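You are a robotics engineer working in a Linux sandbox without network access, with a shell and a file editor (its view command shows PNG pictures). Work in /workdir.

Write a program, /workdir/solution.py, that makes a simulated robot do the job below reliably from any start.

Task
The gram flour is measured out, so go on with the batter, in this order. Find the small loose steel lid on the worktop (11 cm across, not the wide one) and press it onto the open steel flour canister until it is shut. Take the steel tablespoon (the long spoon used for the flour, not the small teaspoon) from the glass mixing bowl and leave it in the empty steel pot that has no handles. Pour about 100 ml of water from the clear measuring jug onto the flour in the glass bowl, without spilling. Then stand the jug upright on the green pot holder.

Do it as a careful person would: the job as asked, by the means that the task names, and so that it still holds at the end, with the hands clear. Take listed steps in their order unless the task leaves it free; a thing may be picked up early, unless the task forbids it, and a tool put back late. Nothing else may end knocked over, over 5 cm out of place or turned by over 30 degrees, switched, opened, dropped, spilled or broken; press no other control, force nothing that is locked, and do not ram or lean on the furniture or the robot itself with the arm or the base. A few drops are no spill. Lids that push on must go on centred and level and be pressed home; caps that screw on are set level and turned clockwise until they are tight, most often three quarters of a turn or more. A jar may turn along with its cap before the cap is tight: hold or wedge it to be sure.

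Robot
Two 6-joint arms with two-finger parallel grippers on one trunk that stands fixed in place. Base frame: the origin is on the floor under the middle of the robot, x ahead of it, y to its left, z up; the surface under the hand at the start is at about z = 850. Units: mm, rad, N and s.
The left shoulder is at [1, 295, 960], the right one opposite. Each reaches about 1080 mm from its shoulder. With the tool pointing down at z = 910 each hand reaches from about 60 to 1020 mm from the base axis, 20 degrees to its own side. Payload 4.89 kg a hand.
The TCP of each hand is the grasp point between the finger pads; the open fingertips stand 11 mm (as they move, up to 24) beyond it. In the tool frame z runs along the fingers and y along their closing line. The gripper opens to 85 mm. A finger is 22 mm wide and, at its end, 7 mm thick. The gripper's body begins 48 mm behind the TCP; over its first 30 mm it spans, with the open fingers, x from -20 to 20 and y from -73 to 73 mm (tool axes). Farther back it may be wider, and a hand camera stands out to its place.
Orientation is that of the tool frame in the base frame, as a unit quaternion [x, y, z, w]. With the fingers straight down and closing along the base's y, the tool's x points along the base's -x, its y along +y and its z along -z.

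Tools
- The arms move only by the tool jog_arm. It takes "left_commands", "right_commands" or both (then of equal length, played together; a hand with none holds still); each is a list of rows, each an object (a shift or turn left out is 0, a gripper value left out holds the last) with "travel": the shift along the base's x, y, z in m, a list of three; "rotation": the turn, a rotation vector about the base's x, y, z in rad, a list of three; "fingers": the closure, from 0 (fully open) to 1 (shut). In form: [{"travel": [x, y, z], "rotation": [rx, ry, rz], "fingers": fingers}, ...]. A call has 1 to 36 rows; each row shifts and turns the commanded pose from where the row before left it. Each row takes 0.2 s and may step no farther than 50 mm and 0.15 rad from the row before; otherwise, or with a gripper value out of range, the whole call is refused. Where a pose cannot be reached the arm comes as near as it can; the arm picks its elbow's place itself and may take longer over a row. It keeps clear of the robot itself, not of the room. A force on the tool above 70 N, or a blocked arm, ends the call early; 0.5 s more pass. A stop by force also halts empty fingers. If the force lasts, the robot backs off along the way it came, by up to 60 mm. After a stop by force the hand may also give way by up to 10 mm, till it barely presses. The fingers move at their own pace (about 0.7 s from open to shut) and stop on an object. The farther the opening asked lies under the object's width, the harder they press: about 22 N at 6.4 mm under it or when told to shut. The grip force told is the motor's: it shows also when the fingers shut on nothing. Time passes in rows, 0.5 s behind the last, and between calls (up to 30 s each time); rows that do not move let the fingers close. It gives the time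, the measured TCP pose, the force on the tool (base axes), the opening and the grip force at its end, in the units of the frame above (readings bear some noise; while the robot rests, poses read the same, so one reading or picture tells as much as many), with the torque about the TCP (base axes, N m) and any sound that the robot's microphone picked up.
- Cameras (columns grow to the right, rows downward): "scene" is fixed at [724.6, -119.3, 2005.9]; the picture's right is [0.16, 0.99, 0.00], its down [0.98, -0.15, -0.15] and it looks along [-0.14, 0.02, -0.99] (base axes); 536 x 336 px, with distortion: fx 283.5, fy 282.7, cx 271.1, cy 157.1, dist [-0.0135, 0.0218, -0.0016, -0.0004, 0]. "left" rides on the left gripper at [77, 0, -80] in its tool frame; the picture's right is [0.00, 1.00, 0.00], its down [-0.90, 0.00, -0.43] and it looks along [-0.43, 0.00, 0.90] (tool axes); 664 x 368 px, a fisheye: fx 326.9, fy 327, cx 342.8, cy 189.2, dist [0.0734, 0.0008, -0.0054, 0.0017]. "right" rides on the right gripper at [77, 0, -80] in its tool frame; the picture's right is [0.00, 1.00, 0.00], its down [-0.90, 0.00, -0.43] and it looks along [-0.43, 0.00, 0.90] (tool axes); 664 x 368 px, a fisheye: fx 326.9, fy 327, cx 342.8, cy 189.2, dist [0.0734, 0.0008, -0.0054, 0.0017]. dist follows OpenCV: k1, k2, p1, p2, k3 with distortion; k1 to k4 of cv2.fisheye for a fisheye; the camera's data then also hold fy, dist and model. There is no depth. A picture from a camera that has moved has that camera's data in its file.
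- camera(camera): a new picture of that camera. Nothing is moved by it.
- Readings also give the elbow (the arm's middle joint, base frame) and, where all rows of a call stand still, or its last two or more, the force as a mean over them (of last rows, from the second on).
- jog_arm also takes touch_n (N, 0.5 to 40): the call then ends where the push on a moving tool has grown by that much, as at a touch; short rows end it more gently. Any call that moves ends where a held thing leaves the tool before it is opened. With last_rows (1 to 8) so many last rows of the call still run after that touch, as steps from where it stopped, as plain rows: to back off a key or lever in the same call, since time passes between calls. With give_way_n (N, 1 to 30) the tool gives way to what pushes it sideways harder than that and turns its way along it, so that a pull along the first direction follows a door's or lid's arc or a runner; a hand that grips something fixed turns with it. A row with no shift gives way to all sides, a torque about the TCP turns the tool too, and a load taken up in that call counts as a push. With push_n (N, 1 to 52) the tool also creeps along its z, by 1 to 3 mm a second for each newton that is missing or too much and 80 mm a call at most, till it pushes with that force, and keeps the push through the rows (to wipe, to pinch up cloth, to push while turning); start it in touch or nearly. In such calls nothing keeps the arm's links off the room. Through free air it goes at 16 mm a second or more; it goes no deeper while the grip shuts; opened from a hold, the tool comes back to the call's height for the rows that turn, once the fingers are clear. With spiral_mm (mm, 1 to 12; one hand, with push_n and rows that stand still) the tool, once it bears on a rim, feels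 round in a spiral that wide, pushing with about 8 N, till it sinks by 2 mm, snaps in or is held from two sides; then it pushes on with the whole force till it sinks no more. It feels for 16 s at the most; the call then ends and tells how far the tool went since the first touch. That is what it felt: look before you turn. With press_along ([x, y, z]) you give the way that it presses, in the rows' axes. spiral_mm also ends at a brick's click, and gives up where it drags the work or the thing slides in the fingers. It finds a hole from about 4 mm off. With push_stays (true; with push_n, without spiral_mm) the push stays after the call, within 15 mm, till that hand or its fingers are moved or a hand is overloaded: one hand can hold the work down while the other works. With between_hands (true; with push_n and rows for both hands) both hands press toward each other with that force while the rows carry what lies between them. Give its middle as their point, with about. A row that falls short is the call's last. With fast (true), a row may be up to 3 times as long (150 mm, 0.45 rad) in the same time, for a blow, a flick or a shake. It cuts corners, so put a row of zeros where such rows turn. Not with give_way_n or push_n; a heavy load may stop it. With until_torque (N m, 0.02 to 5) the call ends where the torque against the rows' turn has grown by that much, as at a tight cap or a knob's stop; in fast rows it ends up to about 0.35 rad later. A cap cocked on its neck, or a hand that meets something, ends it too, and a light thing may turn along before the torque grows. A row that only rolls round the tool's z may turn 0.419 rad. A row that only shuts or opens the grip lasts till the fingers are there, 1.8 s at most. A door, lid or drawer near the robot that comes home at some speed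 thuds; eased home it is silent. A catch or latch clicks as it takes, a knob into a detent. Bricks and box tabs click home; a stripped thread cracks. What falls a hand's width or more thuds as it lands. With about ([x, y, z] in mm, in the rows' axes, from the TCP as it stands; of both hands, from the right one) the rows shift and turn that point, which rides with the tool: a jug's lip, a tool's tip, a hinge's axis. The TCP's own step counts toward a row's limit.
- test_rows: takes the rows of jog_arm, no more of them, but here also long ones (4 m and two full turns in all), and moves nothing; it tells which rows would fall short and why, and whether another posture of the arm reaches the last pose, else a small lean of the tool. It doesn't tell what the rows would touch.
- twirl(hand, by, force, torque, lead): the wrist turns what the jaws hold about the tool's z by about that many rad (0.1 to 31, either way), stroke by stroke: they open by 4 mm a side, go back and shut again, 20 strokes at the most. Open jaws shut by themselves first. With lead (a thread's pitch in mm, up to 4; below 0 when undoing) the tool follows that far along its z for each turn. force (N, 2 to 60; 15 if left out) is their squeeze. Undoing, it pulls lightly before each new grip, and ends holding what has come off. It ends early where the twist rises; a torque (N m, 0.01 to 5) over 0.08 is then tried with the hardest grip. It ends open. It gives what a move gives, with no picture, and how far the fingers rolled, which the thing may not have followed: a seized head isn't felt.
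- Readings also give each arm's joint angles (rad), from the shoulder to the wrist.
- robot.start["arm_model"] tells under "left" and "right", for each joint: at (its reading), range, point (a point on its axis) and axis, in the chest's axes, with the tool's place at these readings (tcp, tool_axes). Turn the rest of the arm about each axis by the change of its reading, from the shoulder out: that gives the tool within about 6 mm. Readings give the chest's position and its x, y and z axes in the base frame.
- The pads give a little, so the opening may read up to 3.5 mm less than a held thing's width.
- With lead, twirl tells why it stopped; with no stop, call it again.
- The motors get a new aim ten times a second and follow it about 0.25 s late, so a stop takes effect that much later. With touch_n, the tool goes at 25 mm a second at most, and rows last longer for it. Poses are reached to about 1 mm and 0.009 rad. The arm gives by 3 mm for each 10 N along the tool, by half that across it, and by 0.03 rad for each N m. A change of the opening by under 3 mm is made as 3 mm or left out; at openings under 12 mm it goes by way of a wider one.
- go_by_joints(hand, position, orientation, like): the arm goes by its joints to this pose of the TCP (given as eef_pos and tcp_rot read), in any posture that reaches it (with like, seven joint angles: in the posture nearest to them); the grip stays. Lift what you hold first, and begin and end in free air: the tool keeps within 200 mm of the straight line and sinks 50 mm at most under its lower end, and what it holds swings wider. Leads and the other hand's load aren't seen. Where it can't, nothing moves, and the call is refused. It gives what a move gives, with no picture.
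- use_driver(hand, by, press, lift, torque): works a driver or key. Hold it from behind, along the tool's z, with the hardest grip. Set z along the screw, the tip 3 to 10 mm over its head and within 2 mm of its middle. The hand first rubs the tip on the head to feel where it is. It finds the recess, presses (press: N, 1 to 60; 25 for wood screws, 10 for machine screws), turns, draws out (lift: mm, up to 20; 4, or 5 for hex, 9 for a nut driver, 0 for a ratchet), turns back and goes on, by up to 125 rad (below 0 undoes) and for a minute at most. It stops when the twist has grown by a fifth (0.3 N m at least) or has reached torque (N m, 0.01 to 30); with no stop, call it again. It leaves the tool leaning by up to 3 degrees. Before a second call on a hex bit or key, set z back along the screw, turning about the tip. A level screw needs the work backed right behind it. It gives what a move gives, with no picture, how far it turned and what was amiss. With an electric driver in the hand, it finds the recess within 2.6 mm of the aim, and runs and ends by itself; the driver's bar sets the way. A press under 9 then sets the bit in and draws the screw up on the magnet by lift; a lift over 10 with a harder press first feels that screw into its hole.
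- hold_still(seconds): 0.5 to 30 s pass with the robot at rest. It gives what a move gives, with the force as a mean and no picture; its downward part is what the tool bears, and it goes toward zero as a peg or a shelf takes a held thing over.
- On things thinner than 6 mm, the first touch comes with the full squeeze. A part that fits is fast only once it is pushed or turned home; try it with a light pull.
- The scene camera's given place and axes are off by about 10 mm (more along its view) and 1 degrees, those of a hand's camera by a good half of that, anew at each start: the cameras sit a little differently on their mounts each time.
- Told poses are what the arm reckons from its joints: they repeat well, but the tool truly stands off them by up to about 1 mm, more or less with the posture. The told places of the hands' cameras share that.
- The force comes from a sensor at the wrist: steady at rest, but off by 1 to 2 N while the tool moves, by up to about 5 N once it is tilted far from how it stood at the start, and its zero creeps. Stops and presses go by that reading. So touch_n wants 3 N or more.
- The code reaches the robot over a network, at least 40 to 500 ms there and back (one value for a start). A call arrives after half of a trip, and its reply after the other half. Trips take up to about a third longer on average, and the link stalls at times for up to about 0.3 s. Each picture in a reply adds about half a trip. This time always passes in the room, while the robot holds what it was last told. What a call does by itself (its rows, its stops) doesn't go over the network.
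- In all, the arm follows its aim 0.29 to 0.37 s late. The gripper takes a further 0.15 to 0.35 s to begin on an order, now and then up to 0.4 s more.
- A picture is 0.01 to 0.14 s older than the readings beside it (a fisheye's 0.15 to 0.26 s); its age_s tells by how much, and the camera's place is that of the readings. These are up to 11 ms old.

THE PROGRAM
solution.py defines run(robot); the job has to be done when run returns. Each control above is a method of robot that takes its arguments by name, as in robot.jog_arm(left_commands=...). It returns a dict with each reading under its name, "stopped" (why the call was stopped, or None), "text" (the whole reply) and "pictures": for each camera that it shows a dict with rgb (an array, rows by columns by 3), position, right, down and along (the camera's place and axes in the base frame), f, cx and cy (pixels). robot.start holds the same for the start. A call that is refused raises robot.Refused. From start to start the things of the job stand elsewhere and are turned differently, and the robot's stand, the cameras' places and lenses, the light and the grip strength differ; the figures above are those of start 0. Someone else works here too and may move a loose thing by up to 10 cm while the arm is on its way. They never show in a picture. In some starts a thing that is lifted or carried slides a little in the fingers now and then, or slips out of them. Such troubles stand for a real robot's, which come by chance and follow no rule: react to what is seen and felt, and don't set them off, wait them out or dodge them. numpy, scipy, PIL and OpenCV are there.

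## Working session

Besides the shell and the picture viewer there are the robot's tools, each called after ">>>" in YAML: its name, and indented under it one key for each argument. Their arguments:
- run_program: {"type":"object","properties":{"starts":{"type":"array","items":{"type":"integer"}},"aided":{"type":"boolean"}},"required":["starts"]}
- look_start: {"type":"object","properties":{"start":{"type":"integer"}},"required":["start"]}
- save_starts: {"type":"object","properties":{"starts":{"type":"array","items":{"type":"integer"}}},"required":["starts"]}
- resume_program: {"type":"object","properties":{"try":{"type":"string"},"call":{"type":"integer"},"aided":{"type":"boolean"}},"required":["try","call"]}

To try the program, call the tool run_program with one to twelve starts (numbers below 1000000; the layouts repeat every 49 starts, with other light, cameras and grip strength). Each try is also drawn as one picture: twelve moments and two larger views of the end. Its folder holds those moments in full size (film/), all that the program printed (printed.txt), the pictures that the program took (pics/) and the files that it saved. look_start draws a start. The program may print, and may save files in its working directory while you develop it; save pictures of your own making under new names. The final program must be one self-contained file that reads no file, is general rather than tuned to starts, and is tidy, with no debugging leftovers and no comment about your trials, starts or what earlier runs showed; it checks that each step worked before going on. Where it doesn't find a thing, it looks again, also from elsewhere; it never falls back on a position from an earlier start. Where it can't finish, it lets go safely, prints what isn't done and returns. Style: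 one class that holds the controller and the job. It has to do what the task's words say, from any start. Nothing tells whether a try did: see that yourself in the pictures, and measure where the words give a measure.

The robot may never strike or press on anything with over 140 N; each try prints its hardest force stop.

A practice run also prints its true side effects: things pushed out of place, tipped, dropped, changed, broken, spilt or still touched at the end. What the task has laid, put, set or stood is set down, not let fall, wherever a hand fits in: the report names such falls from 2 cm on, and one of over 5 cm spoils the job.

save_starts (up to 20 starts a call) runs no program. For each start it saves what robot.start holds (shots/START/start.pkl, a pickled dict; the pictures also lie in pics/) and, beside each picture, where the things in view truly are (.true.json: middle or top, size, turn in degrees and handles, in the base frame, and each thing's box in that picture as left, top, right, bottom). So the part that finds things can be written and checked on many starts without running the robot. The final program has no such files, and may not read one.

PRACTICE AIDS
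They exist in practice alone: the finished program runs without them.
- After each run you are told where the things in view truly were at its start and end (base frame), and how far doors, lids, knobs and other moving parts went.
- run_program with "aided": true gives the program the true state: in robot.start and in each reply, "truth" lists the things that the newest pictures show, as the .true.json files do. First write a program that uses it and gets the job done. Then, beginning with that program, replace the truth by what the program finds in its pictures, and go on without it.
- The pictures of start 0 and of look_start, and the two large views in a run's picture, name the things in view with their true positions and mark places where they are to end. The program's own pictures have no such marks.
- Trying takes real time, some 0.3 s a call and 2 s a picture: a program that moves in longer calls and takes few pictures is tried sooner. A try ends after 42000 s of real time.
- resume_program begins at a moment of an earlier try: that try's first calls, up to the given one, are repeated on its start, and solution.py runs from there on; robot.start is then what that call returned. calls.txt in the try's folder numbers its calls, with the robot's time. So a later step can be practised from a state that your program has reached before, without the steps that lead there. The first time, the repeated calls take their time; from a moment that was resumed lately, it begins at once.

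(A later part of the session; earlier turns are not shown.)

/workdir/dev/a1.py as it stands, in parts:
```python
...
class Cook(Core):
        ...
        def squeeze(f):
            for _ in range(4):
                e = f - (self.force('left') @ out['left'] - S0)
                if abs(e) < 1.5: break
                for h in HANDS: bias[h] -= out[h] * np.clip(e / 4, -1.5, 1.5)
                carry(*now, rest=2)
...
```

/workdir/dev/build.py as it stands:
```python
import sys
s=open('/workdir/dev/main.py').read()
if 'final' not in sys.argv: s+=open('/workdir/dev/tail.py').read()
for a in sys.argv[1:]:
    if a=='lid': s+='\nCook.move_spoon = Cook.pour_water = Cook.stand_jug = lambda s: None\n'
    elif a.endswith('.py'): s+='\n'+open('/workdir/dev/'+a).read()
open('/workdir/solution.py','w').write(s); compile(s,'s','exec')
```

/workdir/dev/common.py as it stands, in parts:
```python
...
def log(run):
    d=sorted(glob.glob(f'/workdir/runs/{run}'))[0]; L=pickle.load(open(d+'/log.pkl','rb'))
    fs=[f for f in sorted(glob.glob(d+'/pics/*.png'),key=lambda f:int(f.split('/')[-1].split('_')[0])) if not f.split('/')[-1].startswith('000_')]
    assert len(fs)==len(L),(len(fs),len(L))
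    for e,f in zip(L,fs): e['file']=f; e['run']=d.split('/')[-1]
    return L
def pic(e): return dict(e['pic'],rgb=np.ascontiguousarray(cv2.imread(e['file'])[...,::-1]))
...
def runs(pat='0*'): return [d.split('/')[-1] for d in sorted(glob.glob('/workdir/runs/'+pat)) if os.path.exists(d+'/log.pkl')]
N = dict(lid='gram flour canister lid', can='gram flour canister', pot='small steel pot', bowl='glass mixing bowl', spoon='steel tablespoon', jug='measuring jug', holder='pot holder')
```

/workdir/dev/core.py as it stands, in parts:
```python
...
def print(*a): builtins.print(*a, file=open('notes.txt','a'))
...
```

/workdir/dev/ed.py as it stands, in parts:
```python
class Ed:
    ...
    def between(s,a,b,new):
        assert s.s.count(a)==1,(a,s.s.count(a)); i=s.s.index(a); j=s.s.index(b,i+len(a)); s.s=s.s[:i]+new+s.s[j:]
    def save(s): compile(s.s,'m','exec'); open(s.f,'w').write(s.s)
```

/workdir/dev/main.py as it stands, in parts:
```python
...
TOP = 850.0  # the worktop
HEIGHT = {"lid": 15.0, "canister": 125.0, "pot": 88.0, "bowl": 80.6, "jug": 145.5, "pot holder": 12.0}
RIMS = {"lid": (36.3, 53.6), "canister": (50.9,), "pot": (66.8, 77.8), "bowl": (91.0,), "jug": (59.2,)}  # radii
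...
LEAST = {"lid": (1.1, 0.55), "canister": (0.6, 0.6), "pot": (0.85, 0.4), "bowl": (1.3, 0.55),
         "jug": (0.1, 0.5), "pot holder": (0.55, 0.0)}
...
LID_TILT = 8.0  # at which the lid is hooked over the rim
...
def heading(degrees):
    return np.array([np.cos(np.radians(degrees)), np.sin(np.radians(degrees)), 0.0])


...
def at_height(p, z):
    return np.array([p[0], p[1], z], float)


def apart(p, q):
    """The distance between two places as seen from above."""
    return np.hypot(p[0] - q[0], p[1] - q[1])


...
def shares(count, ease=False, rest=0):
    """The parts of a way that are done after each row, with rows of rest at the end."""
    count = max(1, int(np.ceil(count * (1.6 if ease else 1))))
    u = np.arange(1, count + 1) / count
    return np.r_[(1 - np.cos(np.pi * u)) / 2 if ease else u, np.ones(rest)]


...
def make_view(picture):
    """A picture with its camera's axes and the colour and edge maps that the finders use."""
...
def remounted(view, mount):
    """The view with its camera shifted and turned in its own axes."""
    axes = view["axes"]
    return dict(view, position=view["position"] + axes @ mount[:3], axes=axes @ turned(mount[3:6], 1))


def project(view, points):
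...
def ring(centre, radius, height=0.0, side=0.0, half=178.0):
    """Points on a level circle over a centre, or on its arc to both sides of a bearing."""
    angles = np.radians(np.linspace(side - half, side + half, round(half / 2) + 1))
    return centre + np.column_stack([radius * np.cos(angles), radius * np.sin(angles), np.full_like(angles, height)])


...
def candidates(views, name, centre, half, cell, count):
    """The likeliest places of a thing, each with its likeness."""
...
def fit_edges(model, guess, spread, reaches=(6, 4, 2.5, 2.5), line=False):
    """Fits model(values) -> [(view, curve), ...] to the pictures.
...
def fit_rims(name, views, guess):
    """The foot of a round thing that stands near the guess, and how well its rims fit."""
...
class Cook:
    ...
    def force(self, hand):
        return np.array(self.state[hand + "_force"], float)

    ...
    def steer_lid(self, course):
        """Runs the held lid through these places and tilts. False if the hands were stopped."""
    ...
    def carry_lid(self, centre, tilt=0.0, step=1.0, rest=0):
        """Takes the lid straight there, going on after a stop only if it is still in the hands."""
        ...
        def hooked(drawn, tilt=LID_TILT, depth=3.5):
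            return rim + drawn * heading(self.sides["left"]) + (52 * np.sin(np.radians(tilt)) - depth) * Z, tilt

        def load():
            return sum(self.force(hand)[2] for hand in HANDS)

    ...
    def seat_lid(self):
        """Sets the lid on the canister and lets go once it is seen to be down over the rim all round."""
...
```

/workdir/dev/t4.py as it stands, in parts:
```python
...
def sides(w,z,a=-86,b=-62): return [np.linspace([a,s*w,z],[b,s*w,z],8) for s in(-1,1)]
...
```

```bash
cd /workdir/runs; grep -n "hook_lid\|seat_lid\|STOP\|MOVED" 030_start48/notes.txt | head -20 | cut -c1-170; sed -n 8,50p 030_start48/lid.txt | cut -c1-190
```

```text
19:  112 MOVED gram flour canister [436.0, 104.0, 912.0] [433.0, 105.0, 913.0]
20:  123 > hook_lid #24  = False T[435, 104, 982] y-90 t4  
22:  147 MOVED gram flour canister [431.0, 105.0, 913.0] [434.0, 104.0, 913.0]
23:  150 > hook_lid #26  = False T[435, 104, 981] y-90 t4  
24:  150 MOVED gram flour canister [434.0, 104.0, 913.0] [438.0, 103.0, 929.0]
25:  153 MOVED gram flour canister [438.0, 103.0, 929.0] [437.0, 103.0, 1015.0]
28:  156 > seat_lid #28  = False T[435, 104, 1084] y-90 t2  
30:  156 MOVED gram flour canister [437.0, 103.0, 1015.0] [443.0, 103.0, 912.0]
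43:  243 MOVED gram flour canister [443.0, 103.0, 912.0] [438.0, 104.0, 913.0]
44:  252 MOVED gram flour canister [436.0, 104.0, 913.0] [440.0, 104.0, 912.0]
45:  258 > hook_lid #42  = True T[440, 104, 971] y-90 t0  
47:  262 > seat_lid #44  = True T[440, 104, 971] y-90 t0  
   96 true_up_l z858 t0.0 L [-48.    0.3  15. ] R [47.3  0.4 15.3] F [-14.3  -1.    0.2] [14.9  1.5  0.6] w 86.0 86.0 g 0.6 1.1 
   99 carry_lid z858 t0.0 L [-47.7   0.5 152.5] R [ 47.3   0.3 151.7] F [-16.2  -0.2  -0.2] [16.3  0.6 -0.7] w 86.0 86.0 g 0.2 0.9 
  103 carry_lid z995 t0.0 L [ -22.7 -154.1   96.3] R [  72.6 -154.1   94.4] F [-17.4   0.7   1.1] [17.5  0.4 -0.6] w 86.0 86.0 g 0.4 0.2 
  106 carry_lid z1075 t0.0 L [-41.7   1.4 -63.9] R [ 53.3   1.3 -64.9] F [-15.4   0.9   0.9] [17.6  0.4  0.1] w 86.0 86.0 g 0.2 0.2 
  108 carry_lid z994 t0.0 L [-46.    0.4  16.9] R [47.9  0.5  1.3] F [-14.8   1.    2.3] [15.9  0.7 -1.9] w 86.0 86.0 g 0.4 0.7 
  110 true_up_l z987 t8.0 L [-45.4   0.1  22.2] R [48.7 -0.1  8.6] F [-17.1  -0.4   2.8] [18.1  2.  -2.9] w 86.4 86.0 g 0.1 0.5 
  112 carry_lid z987 t8.0 L [-45.8  -0.4  12.2] R [48.6 -0.1 -1.3] F [-15.9   0.1   3. ] [16.6  1.2 -2.4] w 86.4 86.4 g 0.1 0.7 
  115 carry_lid z978 t8.0 L [-55.7  -0.4  22.1] R [38.7  0.1  8.7] F [-15.1  -0.5   2.5] [17.3  1.2 -2.2] w 86.4 86.4 g 0.6 0.3 
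  121 hook_lid  z978 t8.0 L [-50.   -0.1  11.3] R [45.1 -0.4  8.4] F [-17.8   0.8  12.4] [21.3  1.7  1.7] w 86.4 86.4 g 0.6 0.4 
  123 carry_lid z969 t0.0 L [-44.5  -0.8  20.5] R [50.5 -0.3 16.2] F [-22.    0.1  13.5] [16.2 -0.2  0.6] w 86.4 86.4 g 0.5 0.8 
  127 carry_lid z969 t0.0 L [-48.2  -0.9  34.5] R [46.5 -0.9 35.5] F [-18.5   0.8   0.3] [18.8  0.1 -1.2] w 86.4 86.4 g 0.6 0.0 
  129 carry_lid z989 t0.0 L [-48.4  -0.9 100.5] R [ 46.6  -1.  100.9] F [-18.5   1.   -0.8] [18.9  0.3  0.4] w 86.4 86.4 g 0.1 0.5 
  132 carry_lid z1075 t0.0 L [-41.4  -0.3 -65.3] R [ 53.6  -0.1 -64.7] F [-17.    0.9   1. ] [18.   0.3 -0.1] w 86.4 86.4 g 0.3 0.8 
  135 carry_lid z994 t0.0 L [-45.9  -0.7  15.1] R [48.2 -0.5  1.1] F [-18.8   0.6   2.7] [19.   0.9 -2.4] w 86.4 86.4 g 0.1 0.4 
  136 true_up_l z988 t8.0 L [-44.9  -0.5  22.3] R [48.9 -0.2  7.9] F [-17.9   0.5   2.5] [18.2  0.7 -2.6] w 86.4 86.4 g 0.2 0.8 
  138 carry_lid z988 t8.0 L [-44.9  -0.6  12.7] R [49.  -0.2 -1.4] F [-17.9   0.3   3.5] [19.   0.7 -3. ] w 86.4 86.4 g 0.5 0.5 
  142 carry_lid z978 t8.0 L [-54.9  -0.2  22.6] R [39.1 -0.1  8.6] F [-17.5  -1.    2.1] [19.4  1.5 -2.1] w 86.4 86.4 g 0.9 0.8 
  147 hook_lid  z978 t8.0 L [-49.7  -1.1  11. ] R [45.5 -0.9  7.8] F [-16.8   0.5   9. ] [20.8  1.7  2. ] w 86.4 86.4 g 0.0 0.9 
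  150 carry_lid z969 t0.0 L [-43.6  -0.7  19.2] R [51.3 -0.7 15.8] F [-22.4   0.5   8.9] [19.1  2.2 -1.2] w 86.4 86.4 g 0.7 0.4 
  153 carry_lid z969 t0.0 L [-47.9  -0.9  34.6] R [47.1 -1.2 34.4] F [-18.2  -0.3  -0.2] [19.   1.4 -3.1] w 86.4 86.4 g 0.6 0.4 
  156 carry_lid z989 t0.0 L [-47.6  -1.1 100.7] R [47.3 -1.  99.9] F [-18.7  -1.   -1.4] [19.8  1.1 -1.6] w 86.4 86.4 g 0.2 0.5 
  159 carry_lid z1075 t0.0 L [-47.6  -1.   15.5] R [47.3 -1.  14.7] F [-18.6  -0.8  -0.2] [19.6  1.  -0.5] w 86.4 86.4 g 0.1 0.5 
  162 carry_lid z1075 t0.0 L [-74.  150.7 -59.7] R [ 21.1 150.9 -59.6] F [-17.8  -0.2   0.5] [18.5  0.6  0.2] w 86.4 86.4 g 0.4 1.2 
  167 carry_lid z1000 t0.0 L [ -47.9   -1.2 -133.8] R [  46.9   -1.2 -132.7] F [-16.8   0.    0.3] [17.1  1.5  0.4] w 86.4 86.4 g 0.3 0.3 
  215 take_lid  z850 t0.0 L [-48.1  -0.   15.1] R [49.4  0.8 14.9] F [-1.   0.6  0.9] [1.3 0.  0. ] w 85.3 85.3 g 0.0 0.1 
  216 squeeze_l z850 t0.0 L [-47.6  -0.   15. ] R [49.1  0.6 15. ] F [-4.  -0.3  1.1] [ 4.2  0.9 -0.3] w 85.7 85.7 g 0.1 0.2 
  218 squeeze_l z850 t0.0 L [-47.6  -0.   15. ] R [49.   0.7 15.2] F [-5.6  0.3  2.1] [ 6.6  0.7 -0.4] w 85.7 85.7 g 0.0 0.4 
  220 carry_lid z850 t0.0 L [-47.2  -0.4  22.4] R [48.9  0.5 23.3] F [-4.7 -0.  -0.6] [ 5.2  0.5 -0.6] w 85.7 85.7 g 0.3 0.0 
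  221 squeeze_l z858 t0.0 L [-47.2  -0.3  14.6] R [48.6  0.4 15.5] F [-8.1 -0.5 -0.7] [ 9.   1.3 -0.6] w 86.0 85.7 g 0.2 0.2 
  222 squeeze_l z858 t0.0 L [-46.8  -0.5  13.4] R [48.7 -0.2 16.4] F [-12.4  -0.5  -0.4] [12.8  1.6  0.4] w 86.0 86.0 g 0.4 0.5 
  224 squeeze_l z858 t0.0 L [-46.7  -0.7  13.5] R [48.9 -0.5 16.5] F [-13.9  -0.3  -0.5] [14.9  1.3  0.1] w 86.0 86.0 g 0.4 0.4 
  225 squeeze_l z858 t0.0 L [-46.9  -0.6  13.4] R [48.5 -0.3 16.5] F [-15.1  -0.1  -0.5] [16.   1.2  0.1] w 86.0 86.0 g 0.3 0.2 
  227 true_up_l z858 t0.0 L [-47.8  -0.2  15.3] R [47.5  0.1 15.5] F [-15.6  -0.   -0.4] [16.7  0.8 -0.1] w 86.0 86.0 g 0.5 1.0 
  230 carry_lid z858 t0.0 L [-46.8  -0.4 152.5] R [ 48.3  -0.1 151.5] F [-17.8  -0.5   0. ] [17.8  1.6 -0.6] w 86.0 86.0 g 0.1 0.2 
  234 carry_lid z995 t0.0 L [ -22.  -152.3   97.2] R [  73.2 -152.4   95. ] F [-18.8  -1.    1.8] [19.5  1.8 -1.1] w 86.4 86.4 g 0.0 0.7 
  237 carry_lid z1075 t0.0 L [-43.5   1.2 -65.8] R [ 51.6   1.4 -67.2] F [-17.8  -1.5   2.2] [19.2  2.3 -0.7] w 86.4 86.4 g 0.2 0.5 
  239 carry_lid z993 t0.0 L [-44.8  -0.4  16.8] R [49.   0.   0.1] F [-17.4  -1.1   2.1] [17.8  2.  -2.8] w 86.4 86.4 g 0.4 0.1 
  241 true_up_l z986 t8.0 L [-45.5  -0.3  22.8] R [48.7 -0.1  8.4] F [-17.3  -1.1   3. ] [18.2  2.6 -3.3] w 86.4 86.4 g 0.1 0.8 
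  243 carry_lid z986 t8.0 L [-45.5  -0.7  13. ] R [48.8 -0.3 -0.6] F [-17.3  -1.6   3.3] [18.7  2.3 -2.4] w 86.4 86.4 g 0.4 0.3 
  246 carry_lid z976 t8.0 L [-55.3  -0.8  21.3] R [38.9 -0.6  9.3] F [-16.4  -2.2   2.3] [19.5  3.4 -2.6] w 86.4 86.4 g 0.7 0.6 
  252 hook_lid  z976 t8.0 L [-50.7  -1.5   5.7] R [44.7 -1.3  8. ] F [-17.6  -2.    0.7] [19.4  3.1 -0.2] w 86.4 86.4 g 0.4 0.7 
  254 carry_lid z968 t0.0 L [-43.8  -1.4  15. ] R [51.4 -1.2 17.1] F [-18.8  -2.2   0.7] [18.7  2.6  0.3] w 86.4 86.4 g 0.4 1.1 
  258 carry_lid z968 t0.0 L [-48.3  -0.8   8.9] R [46.8 -1.1  9.5] F [-20.1  -1.6   7.3] [20.4  3.1  4.5] w 86.4 86.4 g 0.7 0.6 
```

```bash
cd /workdir/runs; tail -22 030_start9/notes.txt | cut -c1-190
```

```text
  347   spot #57 (jug) = [ 856.9 -269.   850. ] T[857, -256, 922] y84 t0  
  348   spot #58 (jug) = [ 856.8 -269.   850. ] T[857, -256, 922] y84 t0  
  354   fit_jug #61  = ([ 857.  -269.6  849.8] 262.47 0.71) T[857, -256, 922] y84 t0  
  354   water_in_jug #61  = 242.42   
  357   spot #62 (pot holder) = [ 503.2 -346.5  850. ] T[505, -359, 856] y-177 t0  
  359   spot #63 (pot holder) = [ 503.2 -346.5  850. ] T[505, -359, 856] y-177 t0  
  366   fit_jug #64  = ([ 854.4 -268.8  850. ] -96.35 0.78) T[857, -256, 922] y84 t0  
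  373 > take_jug #64  = True T[858, -256, 923] y84 t0 w5.3 
  386   spot #65 (pot holder) = [ 499.5 -341.5  850. ] T[505, -359, 856] y-177 t0  
  389 touch stand_jug/shift_jug/set_down  z 1319.5 971.5 w5.3
  393 touch stand_jug/shift_jug/set_down  z 1319.5 971.4 w5.3
  398 > shift_jug #65 ([ 503.2 -346.5  862. ]) = None T[505, -332, 933] y86 t1 w38.0 
  403   spot #66 (pot holder) = [ 500.8 -347.8  850. ] T[504, -360, 856] y-177 t0  
  404   spot #67 (pot holder) = [ 500.8 -347.8  850. ] T[504, -360, 856] y-177 t0  
  406   spot #68 (jug) = [ 504.9 -344.5  862. ] T[505, -332, 933] y86 t1  
  408   spot #69 (jug) = None T[505, -332, 933] y86 t1  
  411   spot #70 (jug) = None T[505, -332, 933] y86 t1  
  414   spot #71 (jug) = None T[505, -332, 933] y86 t1  
  417   spot #72 (jug) = None T[505, -332, 933] y86 t1  
  422 > survey #73 (230) = None   
  425   spot #74 (jug) = [ 505.2 -345.   862. ] T[505, -332, 933] y86 t1  
  426   spot #75 (jug) = [ 504.9 -345.4  862. ] T[505, -332, 933] y86 t1  
```

```bash
cd /workdir/dev; cat common.py; cat > k1.py <<'E'
from common import *
import main as M, glob
for d in sorted(glob.glob('/workdir/runs/030_start*'))+sorted(glob.glob('/workdir/runs/029_start*')):
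    r=d.split('/')[-1]
    try: L=log(r)
    except Exception as e: print(r,e); continue
    out=[]
    for i,e in enumerate(L):
        if e['tag'].startswith('stand_jug/find') and e['cam']=='right' and 'measuring jug' in e['truth'] and e['at']['jug'][2]>855 and e['truth']['measuring jug']['centre'][2]>928:
            v=M.remounted(M.make_view(pic(r,L,i)),e['mount'])
            c=M.candidates([v],'jug',e['at']['jug'],140,1.25,3)
            k=[(s,p) for s,p in c if M.apart(p,e['at']['jug'])<12]
            if not k: out.append('%d:--'%i); continue
            s,p=k[0]; pl,q=M.fit_rims('jug',[v],p)
            out.append('%d:%.2f/%.2f'%(i,s,q))
    print(r,' '.join(out))
E
python3 k1.py
```

```text
import json,glob,pickle,numpy as np,cv2
def truth(s):
    T={}
    for c in ['scene','left','right']:
        for t in json.load(open(f'/workdir/shots/{s}/pics/000_{c}.true.json'))['things']: T[t['name']]=t
    return T
def start(s): return pickle.load(open(f'/workdir/shots/{s}/start.pkl','rb'))
def montage(ims,cols,path,scale=1):
    h=max(i.shape[0] for i in ims); w=max(i.shape[1] for i in ims)
    rows=(len(ims)+cols-1)//cols
    M=np.zeros((rows*h,cols*w,3),np.uint8)
    for k,i in enumerate(ims):
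        if i.ndim==2: i=np.dstack([i]*3)
        M[k//cols*h:k//cols*h+i.shape[0],k%cols*w:k%cols*w+i.shape[1]]=i
    if scale!=1: M=cv2.resize(M,None,fx=scale,fy=scale,interpolation=cv2.INTER_CUBIC)
    cv2.imwrite(path,M[...,::-1])
def load(run,name):
    return pickle.load(open(glob.glob(f'/workdir/runs/{run}*/**/{name}.pkl',recursive=True)[0],'rb'))
from scipy.spatial.transform import Rotation as Rot
np.set_printoptions(precision=2, suppress=True, linewidth=160)
def project(p,P):
    P=np.asarray(P,float); d=P-p['position']
    x,y,z=d@p['right'],d@p['down'],d@p['along']; k=p['dist']
    if p['model']=='fisheye':
        r=np.hypot(x,y)+1e-9; t=np.arctan2(r,z); t2=t*t
        s=t*(1+t2*(k[0]+t2*(k[1]+t2*(k[2]+t2*k[3]))))/r
        u,v=x*s,y*s
    else:
        x,y=x/z,y/z; r2=x*x+y*y; s=1+r2*(k[0]+r2*(k[1]+r2*k[4]))
        u=x*s+2*k[2]*x*y+k[3]*(r2+2*x*x); v=y*s+k[2]*(r2+2*y*y)+2*k[3]*x*y
    return np.stack([p['f']*u+p['cx'],p['fy']*v+p['cy']],-1)
def ray(p,uv):
    uv=np.asarray(uv,float).reshape(-1,1,2); K=np.array([[p['f'],0,p['cx']],[0,p['fy'],p['cy']],[0,0,1]])
    if p['model']=='fisheye': n=cv2.fisheye.undistortPoints(uv,K,np.array(p['dist'],float))
    else: n=cv2.undistortPoints(uv,K,np.array(p['dist'],float))
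    n=n.reshape(-1,2); d=n[:,:1]*p['right']+n[:,1:]*p['down']+p['along']
    return d/np.linalg.norm(d,axis=1,keepdims=True)
def onplane(p,uv,z):
    d=ray(p,uv); return p['position']+d*((z-p['position'][2])/d[:,2:])
def tri(obs):
    A=np.zeros((3,3)); b=np.zeros(3)
    for p,uv in obs:
        d=ray(p,uv)[0]; M=np.eye(3)-np.outer(d,d); A+=M; b+=M@p['position']
    return np.linalg.solve(A,b)
def ortho(p,c,half,z,res=0.5):
    g=np.arange(-half,half,res)+res/2
    X,Y=np.meshgrid(c[0]+g,c[1]+g,indexing='ij')
    uv=project(p,np.stack([X,Y,np.full_like(X,z)],-1)).astype(np.float32)
    return cv2.remap(p['rgb'],uv[...,0],uv[...,1],cv2.INTER_CUBIC)
def circle(c,r,z,n=72):
    a=np.linspace(0,2*np.pi,n); return np.stack([c[0]+r*np.cos(a),c[1]+r*np.sin(a),np.full(n,z)],-1)
def big(p,k=2,gamma=1):
    im=cv2.resize(p['rgb'],None,fx=k,fy=k,interpolation=cv2.INTER_CUBIC)
    return np.ascontiguousarray((255*(im/255.)**gamma).astype(np.uint8))
def dots(im,p,P,k=2,col=(0,255,0)):
    for u,v in project(p,np.reshape(P,(-1,3))): cv2.circle(im,(int(((u+.5)*k-.5)*16),int(((v+.5)*k-.5)*16)),14,col,-1,cv2.LINE_AA,4)
def log(run):
    d=sorted(glob.glob(f'/workdir/runs/{run}'))[0]; L=pickle.load(open(d+'/log.pkl','rb'))
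    fs=[f for f in sorted(glob.glob(d+'/pics/*.png'),key=lambda f:int(f.split('/')[-1].split('_')[0])) if not f.split('/')[-1].startswith('000_')]
    assert len(fs)==len(L),(len(fs),len(L))
    for e,f in zip(L,fs): e['file']=f; e['run']=d.split('/')[-1]
    return L
def pic(e): return dict(e['pic'],rgb=np.ascontiguousarray(cv2.imread(e['file'])[...,::-1]))
import os
def runs(pat='0*'): return [d.split('/')[-1] for d in sorted(glob.glob('/workdir/runs/'+pat)) if os.path.exists(d+'/log.pkl')]
N = dict(lid='gram flour canister lid', can='gram flour canister', pot='small steel pot', bowl='glass mixing bowl', spoon='steel tablespoon', jug='measuring jug', holder='pot holder')Traceback (most recent call last):
  File "/workdir/dev/k1.py", line 10, in <module>
    v=M.remounted(M.make_view(pic(r,L,i)),e['mount'])
                              ~~~^^^^^^^
TypeError: pic() takes 1 positional argument but 3 were given
```

```bash
cd /workdir/dev; sed -i 's/pic(r,L,i)/pic(e)/' k1.py; python3 k1.py
```

```text
030_start11 66:0.79/0.83 67:0.80/0.78 68:0.73/0.80 69:0.74/0.77
030_start20 66:0.83/0.73 67:0.85/0.76 68:0.78/0.64 69:0.81/0.63
030_start22 66:0.66/0.70 67:0.68/0.74 68:0.74/0.78 69:0.78/0.81
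030_start30 66:0.72/0.73 67:0.72/0.74 68:0.84/0.75 69:0.86/0.73
030_start32 75:0.93/0.73 76:0.92/0.71 77:0.91/0.75 78:0.91/0.76
030_start36 66:0.86/0.76 67:0.84/0.76 68:0.84/0.79 69:0.82/0.76
030_start37 66:0.75/0.68 67:0.74/0.69 68:0.80/0.71 69:0.81/0.71
030_start44 66:0.87/0.75 67:0.82/0.76 68:0.76/0.66 69:0.76/0.66
030_start45 66:0.81/0.76 67:0.82/0.74 68:0.76/0.75 69:0.77/0.76
030_start46 66:0.81/0.76 67:0.78/0.76 68:0.75/0.65 69:0.74/0.65
030_start48 84:0.87/0.69 85:0.89/0.75 86:0.91/0.77 87:0.91/0.73
030_start9 66:0.61/0.45 67:0.62/0.73 68:0.65/0.78 69:0.64/0.38 70:-- 71:-- 72:-- 74:0.64/0.72 75:0.62/0.73
029_start14 66:0.92/0.72 67:0.95/0.75 68:0.80/0.73 69:0.79/0.75
029_start17 66:0.73/0.76 67:0.72/0.72 68:0.79/0.76 69:0.76/0.80
029_start2 66:0.90/0.75 67:0.90/0.70 68:0.89/0.70 69:0.91/0.70
029_start32 75:0.90/0.81 76:0.92/0.74 77:0.88/0.69 78:0.89/0.69
029_start34 66:0.54/0.73 67:0.57/0.45 68:0.65/0.75 69:0.64/0.63
029_start36 
029_start37 93:0.80/0.74 94:0.82/0.69 95:0.77/0.68 96:0.80/0.70
029_start39 71:0.80/0.77 72:0.83/0.70 73:0.75/0.71 74:0.76/0.70
029_start41 66:0.80/0.83 67:0.80/0.82 68:0.80/0.79 69:0.81/0.77
029_start42 66:0.76/0.73 67:0.74/0.71 68:0.73/0.70 69:0.73/0.71
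029_start5 72:0.85/0.74 73:0.85/0.70 74:0.78/0.68 75:0.81/0.65
029_start6 72:0.65/0.75 73:0.65/0.52 74:0.58/0.70 75:0.62/0.74
```

```bash
cd /workdir/dev; cat > k2.py <<'E'
from common import *
import main as M, glob
for r,ii in (('030_start9',(66,67,68,69,74)),('029_start34',(66,67,69)),('029_start6',(72,73))):
    L=log(r)
    for i in ii:
        e=L[i]
        v=M.remounted(M.make_view(pic(e)),e['mount'])
        c=M.candidates([v],'jug',e['at']['jug'],140,1.25,3)
        s,p=[(s,p) for s,p in c if M.apart(p,e['at']['jug'])<12][0]
        pl,q=M.fit_rims('jug',[v],p); p2,q2=M.fit_rims('jug',[v],pl)
        def rims(x): return [(v, M.ring(M.at_height(x, p[2]), 59.2 * x[2], 145.5))]
        x,q3=M.fit_edges(rims,(*p[:2],1),(5,5,.02),(9,6,4,2.5,2.5))
        print(r,i,p,pl,round(q,2),p2,round(q2,2),x,round(q3,2))
E
python3 k2.py
```

```text
030_start9 66 [ 498.25 -349.    862.  ] [ 501.21 -347.39  862.  ] 0.45 [ 502.78 -345.44  862.  ] 0.75 [ 502.77 -345.41    1.  ] 0.71
030_start9 67 [ 503.25 -346.5   862.  ] [ 502.97 -345.56  862.  ] 0.73 [ 502.95 -345.57  862.  ] 0.73 [ 502.95 -345.59    1.  ] 0.72
030_start9 68 [ 499.5  -347.75  862.  ] [ 504.88 -344.46  862.  ] 0.78 [ 504.95 -344.34  862.  ] 0.76 [ 504.93 -344.37    0.99] 0.76
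030_start9 69 [ 499.5 -349.   862. ] [ 500.71 -350.33  862.  ] 0.38 [ 504.98 -346.83  862.  ] 0.71 [ 505.67 -344.47    0.99] 0.74
030_start9 74 [ 504.5  -345.25  862.  ] [ 505.21 -345.02  862.  ] 0.72 [ 505.26 -344.98  862.  ] 0.72 [ 505.24 -345.      0.99] 0.72
029_start34 66 [ 411.25 -370.5   862.  ] [ 415.41 -367.75  862.  ] 0.73 [ 415.66 -367.22  862.  ] 0.75 [ 415.64 -367.28    0.99] 0.72
029_start34 67 [ 411.25 -370.5   862.  ] [ 414.73 -369.19  862.  ] 0.45 [ 415.88 -367.18  862.  ] 0.75 [ 415.88 -367.2     0.99] 0.73
029_start34 69 [ 412.5 -370.5  862. ] [ 417.01 -367.81  862.  ] 0.63 [ 417.98 -366.32  862.  ] 0.72 [ 417.57 -366.93    0.99] 0.68
029_start6 72 [ 382.25 -381.5   862.  ] [ 386.73 -378.67  862.  ] 0.75 [ 387.72 -377.17  862.  ] 0.7 [ 387.05 -377.63    1.  ] 0.68
029_start6 73 [ 382.25 -381.5   862.  ] [ 386.27 -379.55  862.  ] 0.52 [ 387.23 -377.62  862.  ] 0.68 [ 387.29 -377.46    1.  ] 0.72
```

```bash
cd /workdir/dev; cat > k3.py <<'E'
from common import *
import main as M, glob, sys
from multiprocessing import Pool
NM={'lid':N['lid'],'canister':N['can'],'pot':N['pot'],'bowl':N['bowl'],'jug':N['jug']}
def rims(name,v,p,reaches):
    f=lambda x:[(v,M.ring(M.at_height(x,p[2]),r*x[2],M.HEIGHT[name])) for r in M.RIMS[name]]
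    x,q=M.fit_edges(f,(*p[:2],1),(5,5,.02),reaches,line=name=='canister'); return x,q*(abs(x[2]-1)<.11)
def one(r):
    try: L=log(r)
    except Exception: return []
    out=[]
    for i,e in enumerate(L):
        if 'watch' not in e['tag'] or e['cam']=='scene': continue
        v=M.remounted(M.make_view(pic(e)),e['mount'])
        # what the camera is aimed at
        for name,n in NM.items():
            t=e['truth'].get(n)
            if not t: continue
            c=np.array(t['centre'],float); z=850.
            if name=='jug':
                z=862. if c[2]>928 else 850.
                c=c+12.5*M.heading(t['yaw']+180)
            if name=='lid' and c[2]>870: continue
            uv=M.project(v,c[None])[0]
            if np.hypot(uv[0]-343,uv[1]-150)>60: continue
            for s,p in M.candidates([v],name,M.at_height(c,z),140,1.25,3):
                if s<M.LEAST[name][0]: continue
                out.append((name,M.apart(p,c)<22,s,rims(name,v,p,(6,4,2.5,2.5))[1],rims(name,v,p,(6,6,4,2.5,2.5))[1]))
    return out
if __name__=='__main__':
    R=sum(Pool(8).map(one,runs('029*')+runs('030*')),[])
    for name in NM:
        for good in (True,False):
            a=np.array([x[2:] for x in R if x[0]==name and x[1]==good])
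            if len(a): print(name,good,len(a),'score',np.percentile(a[:,0],[0,5,100]),'old',np.percentile(a[:,1],[0,2,10,98,100]),'new',np.percentile(a[:,2],[0,2,10,98,100]))
E
nproc; time python3 k3.py
```

```text
2
lid True 54 score [1.8  1.88 2.14] old [0.91 0.91 0.91 0.97 0.97] new [0.91 0.91 0.92 0.97 0.97]
canister True 152 score [0.87 1.01 1.46] old [0.72 0.73 0.85 0.97 0.98] new [0.72 0.73 0.85 0.97 0.98]
pot True 100 score [1.61 1.73 2.31] old [0.94 0.94 0.95 0.99 0.99] new [0.94 0.94 0.95 0.99 0.99]
bowl True 100 score [1.86 1.89 2.34] old [0.66 0.69 0.73 0.88 0.9 ] new [0.66 0.69 0.72 0.88 0.9 ]
bowl False 8 score [1.3  1.3  1.41] old [0.26 0.27 0.27 0.31 0.31] new [0.24 0.25 0.27 0.32 0.32]
jug True 248 score [0.23 0.63 1.54] old [0.38 0.62 0.68 0.83 0.87] new [0.48 0.63 0.69 0.83 0.87]
jug False 483 score [0.1  0.14 0.66] old [0.1  0.13 0.17 0.41 0.99] new [0.1  0.13 0.17 0.43 0.99]
real	1m38.177s
user	3m10.876s
sys	0m2.998s
```

```bash
cd /workdir/dev; cat > k4.py <<'E'
from common import *
import main as M, glob, sys
from multiprocessing import Pool
def one(r):
    try: L=log(r)
    except Exception: return []
    out=[]
    for i,e in enumerate(L):
        if 'watch' not in e['tag'] or e['cam']=='scene' or N['jug'] not in e['truth']: continue
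        t=e['truth'][N['jug']]; c=np.array(t['centre'],float); z=862. if c[2]>928 else 850.; c=c+12.5*M.heading(t['yaw']+180)
        v=M.remounted(M.make_view(pic(e)),e['mount'])
        uv=M.project(v,c[None])[0]
        if np.hypot(uv[0]-343,uv[1]-150)>60: continue
        C=M.candidates([v],'jug',M.at_height(c,z),140,1.25,3)
        for k,(s,p) in enumerate(C):
            if s>.1 and M.apart(p,c)>22:
                pl,q=M.fit_rims('jug',[v],p)
                if q>.42 or k==0:
                    near=min(e['truth'].values(),key=lambda t:M.apart(t['centre'],pl))
                    out.append('%s %d rank%d s%.2f (top %.2f) q%.2f %s %.0f'%(r,i,k,s,C[0][0],q,near['name'],M.apart(near['centre'],pl)))
    return out
if __name__=='__main__':
    print('\n'.join(sum(Pool(2).map(one,runs('029*')+runs('030*')),[])))
E
python3 k4.py
```

```text
029_start32 67 rank2 s0.23 (top 1.36) q0.42 measuring jug 75
029_start34 66 rank0 s0.55 (top 0.55) q0.19 pot cupboard drawer 73
029_start34 67 rank0 s0.57 (top 0.57) q0.18 pot cupboard drawer 73
029_start36 52 rank2 s0.13 (top 0.82) q0.46 measuring jug 71
029_start36 70 rank0 s0.38 (top 0.38) q0.17 chopped coriander bowl 17
029_start36 70 rank1 s0.29 (top 0.38) q0.99 chopped onion bowl 86
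029_start36 76 rank0 s0.24 (top 0.24) q0.25 chopped coriander bowl 26
029_start36 81 rank0 s0.38 (top 0.38) q0.19 chopped coriander bowl 14
029_start36 81 rank1 s0.32 (top 0.38) q0.99 chopped onion bowl 82
029_start39 55 rank2 s0.14 (top 0.88) q0.45 measuring jug 105
029_start39 62 rank2 s0.15 (top 1.08) q0.45 measuring jug 104
029_start39 63 rank2 s0.18 (top 1.07) q0.50 measuring jug 104
030_start30 44 rank2 s0.19 (top 1.00) q0.46 glass mixing bowl 142
030_start48 76 rank2 s0.21 (top 0.94) q0.45 chopped coriander bowl 87
```

```bash
cd /workdir/dev; cp main.py main_032.py; cat > e33.py <<'E'
from ed import Ed
rep=Ed()
rep('''    values, quality = fit_edges(rims, (*guess[:2], 1), (5, 5, 0.02), line=name == "canister")''',
'''    values, quality = fit_edges(rims, (*guess[:2], 1), (5, 5, 0.02), (6, 6, 4, 2.5, 2.5), name == "canister")''')
rep.between('''        free = load()
        levelling''','''    def seat_lid(self):''','''        free = load()
        levelling = [hooked(2 + 9 * u, LID_TILT * (1 - u), 3.5 + 1.5 * u) for u in shares(30, rest=2)]
        if not (self.carry_lid(*hooked(-7), step=1.5) and self.carry_lid(*hooked(2), rest=2)
                and self.steer_lid(levelling)):
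            return False
        if load() > free + 4:  # an edge rests on the rim: rock the lid
            self.carry_lid(*hooked(11, -2, 1), step=0.5, rest=3)
        if self.carry_lid(*hooked(9.5, 0, 5), rest=3) and load() < free + 4:
            if any(self.carry_lid(*hooked(9.5, 0, depth), rest=3) and load() > free + 3 for depth in (14, 15.5, 17)):
                return True
        self.carry_lid(*hooked(9.5, -3, -2), step=0.7)  # tilted the other way, a jammed lid comes off by itself
        return False

''')
rep('''    def squeeze_lid(self, newtons):
        for _ in range(4):
            lack = newtons - self.force("left") @ heading(self.sides["left"]) + self.rest_force
''','''    def squeeze(self):
        """The force with which the hands press on the lid."""
        return self.force("left") @ heading(self.sides["left"]) - self.rest_force

    def squeeze_lid(self, newtons):
        for _ in range(4):
            lack = newtons - self.squeeze()
''')
rep('''            if not self.carry_lid(self.lid[0] + 20 * Z, self.lid[1], step=1.5):
                break
        return False
''','''            if not self.carry_lid(self.lid[0] + 20 * Z, self.lid[1], step=1.5):
                break
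            self.squeeze_lid(15)
        return False
''')
rep('''        if seen is not None and seen[0][2] > TOP + 3:
            sunk = self.lid[0][2] - seen[0][2]
''','''        if self.squeeze() > 4.5 if seen is None else seen[0][2] > TOP + 3:
            sunk = 3 if seen is None else self.lid[0][2] - seen[0][2]
''')
rep.save()
E
python3 e33.py; cat ed.py; python3 build.py; grep -n "def hook_lid" -A32 main.py
```

```text
class Ed:
    def __init__(s,f='/workdir/dev/main.py'): s.f=f; s.s=open(f).read()
    def __call__(s,a,b,n=1):
        assert s.s.count(a)==n or (n==0 and s.s.count(a)),(a,s.s.count(a)); s.s=s.s.replace(a,b)
    def between(s,a,b,new):
        assert s.s.count(a)==1,(a,s.s.count(a)); i=s.s.index(a); j=s.s.index(b,i+len(a)); s.s=s.s[:i]+new+s.s[j:]
    def save(s): compile(s.s,'m','exec'); open(s.f,'w').write(s.s)
894:    def hook_lid(self, rim):
895-        """Hooks the lid's low edge over the rim and levels it while drawing it along, so that the canister follows
896-        and stays centred. True if it then goes down freely till it is felt on its seat."""
897-        def hooked(drawn, tilt=LID_TILT, depth=3.5):
898-            return rim + drawn * heading(self.sides["left"]) + (52 * np.sin(np.radians(tilt)) - depth) * Z, tilt
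899-
900-        def load():
901-            return sum(self.force(hand)[2] for hand in HANDS)
902-
903-        if not (self.carry_lid(*hooked(-7, 0, -20), step=12) and self.carry_lid(*hooked(-7, depth=-6), step=2.5, rest=3)
904-                and self.true_up_lid()):
905-            return False
906-        free = load()
907-        levelling = [hooked(2 + 9 * u, LID_TILT * (1 - u), 3.5 + 1.5 * u) for u in shares(30, rest=2)]
908-        if not (self.carry_lid(*hooked(-7), step=1.5) and self.carry_lid(*hooked(2), rest=2)
909-                and self.steer_lid(levelling)):
910-            return False
911-        if load() > free + 4:  # an edge rests on the rim: rock the lid
912-            self.carry_lid(*hooked(11, -2, 1), step=0.5, rest=3)
913-        if self.carry_lid(*hooked(9.5, 0, 5), rest=3) and load() < free + 4:
914-            if any(self.carry_lid(*hooked(9.5, 0, depth), rest=3) and load() > free + 3 for depth in (14, 15.5, 17)):
915-                return True
916-        self.carry_lid(*hooked(9.5, -3, -2), step=0.7)  # tilted the other way, a jammed lid comes off by itself
917-        return False
918-
919-    def seat_lid(self):
920-        """Sets the lid on the canister and lets go once it is seen to be down over the rim all round."""
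921-        if not self.carry_lid(at_height(self.lid[0], TOP + HEIGHT["canister"] + 20), step=15):
922-            return False
923-        for _ in range(3):
924-            rim = self.aim_lid()
925-            if rim is None:
926-                return False
```

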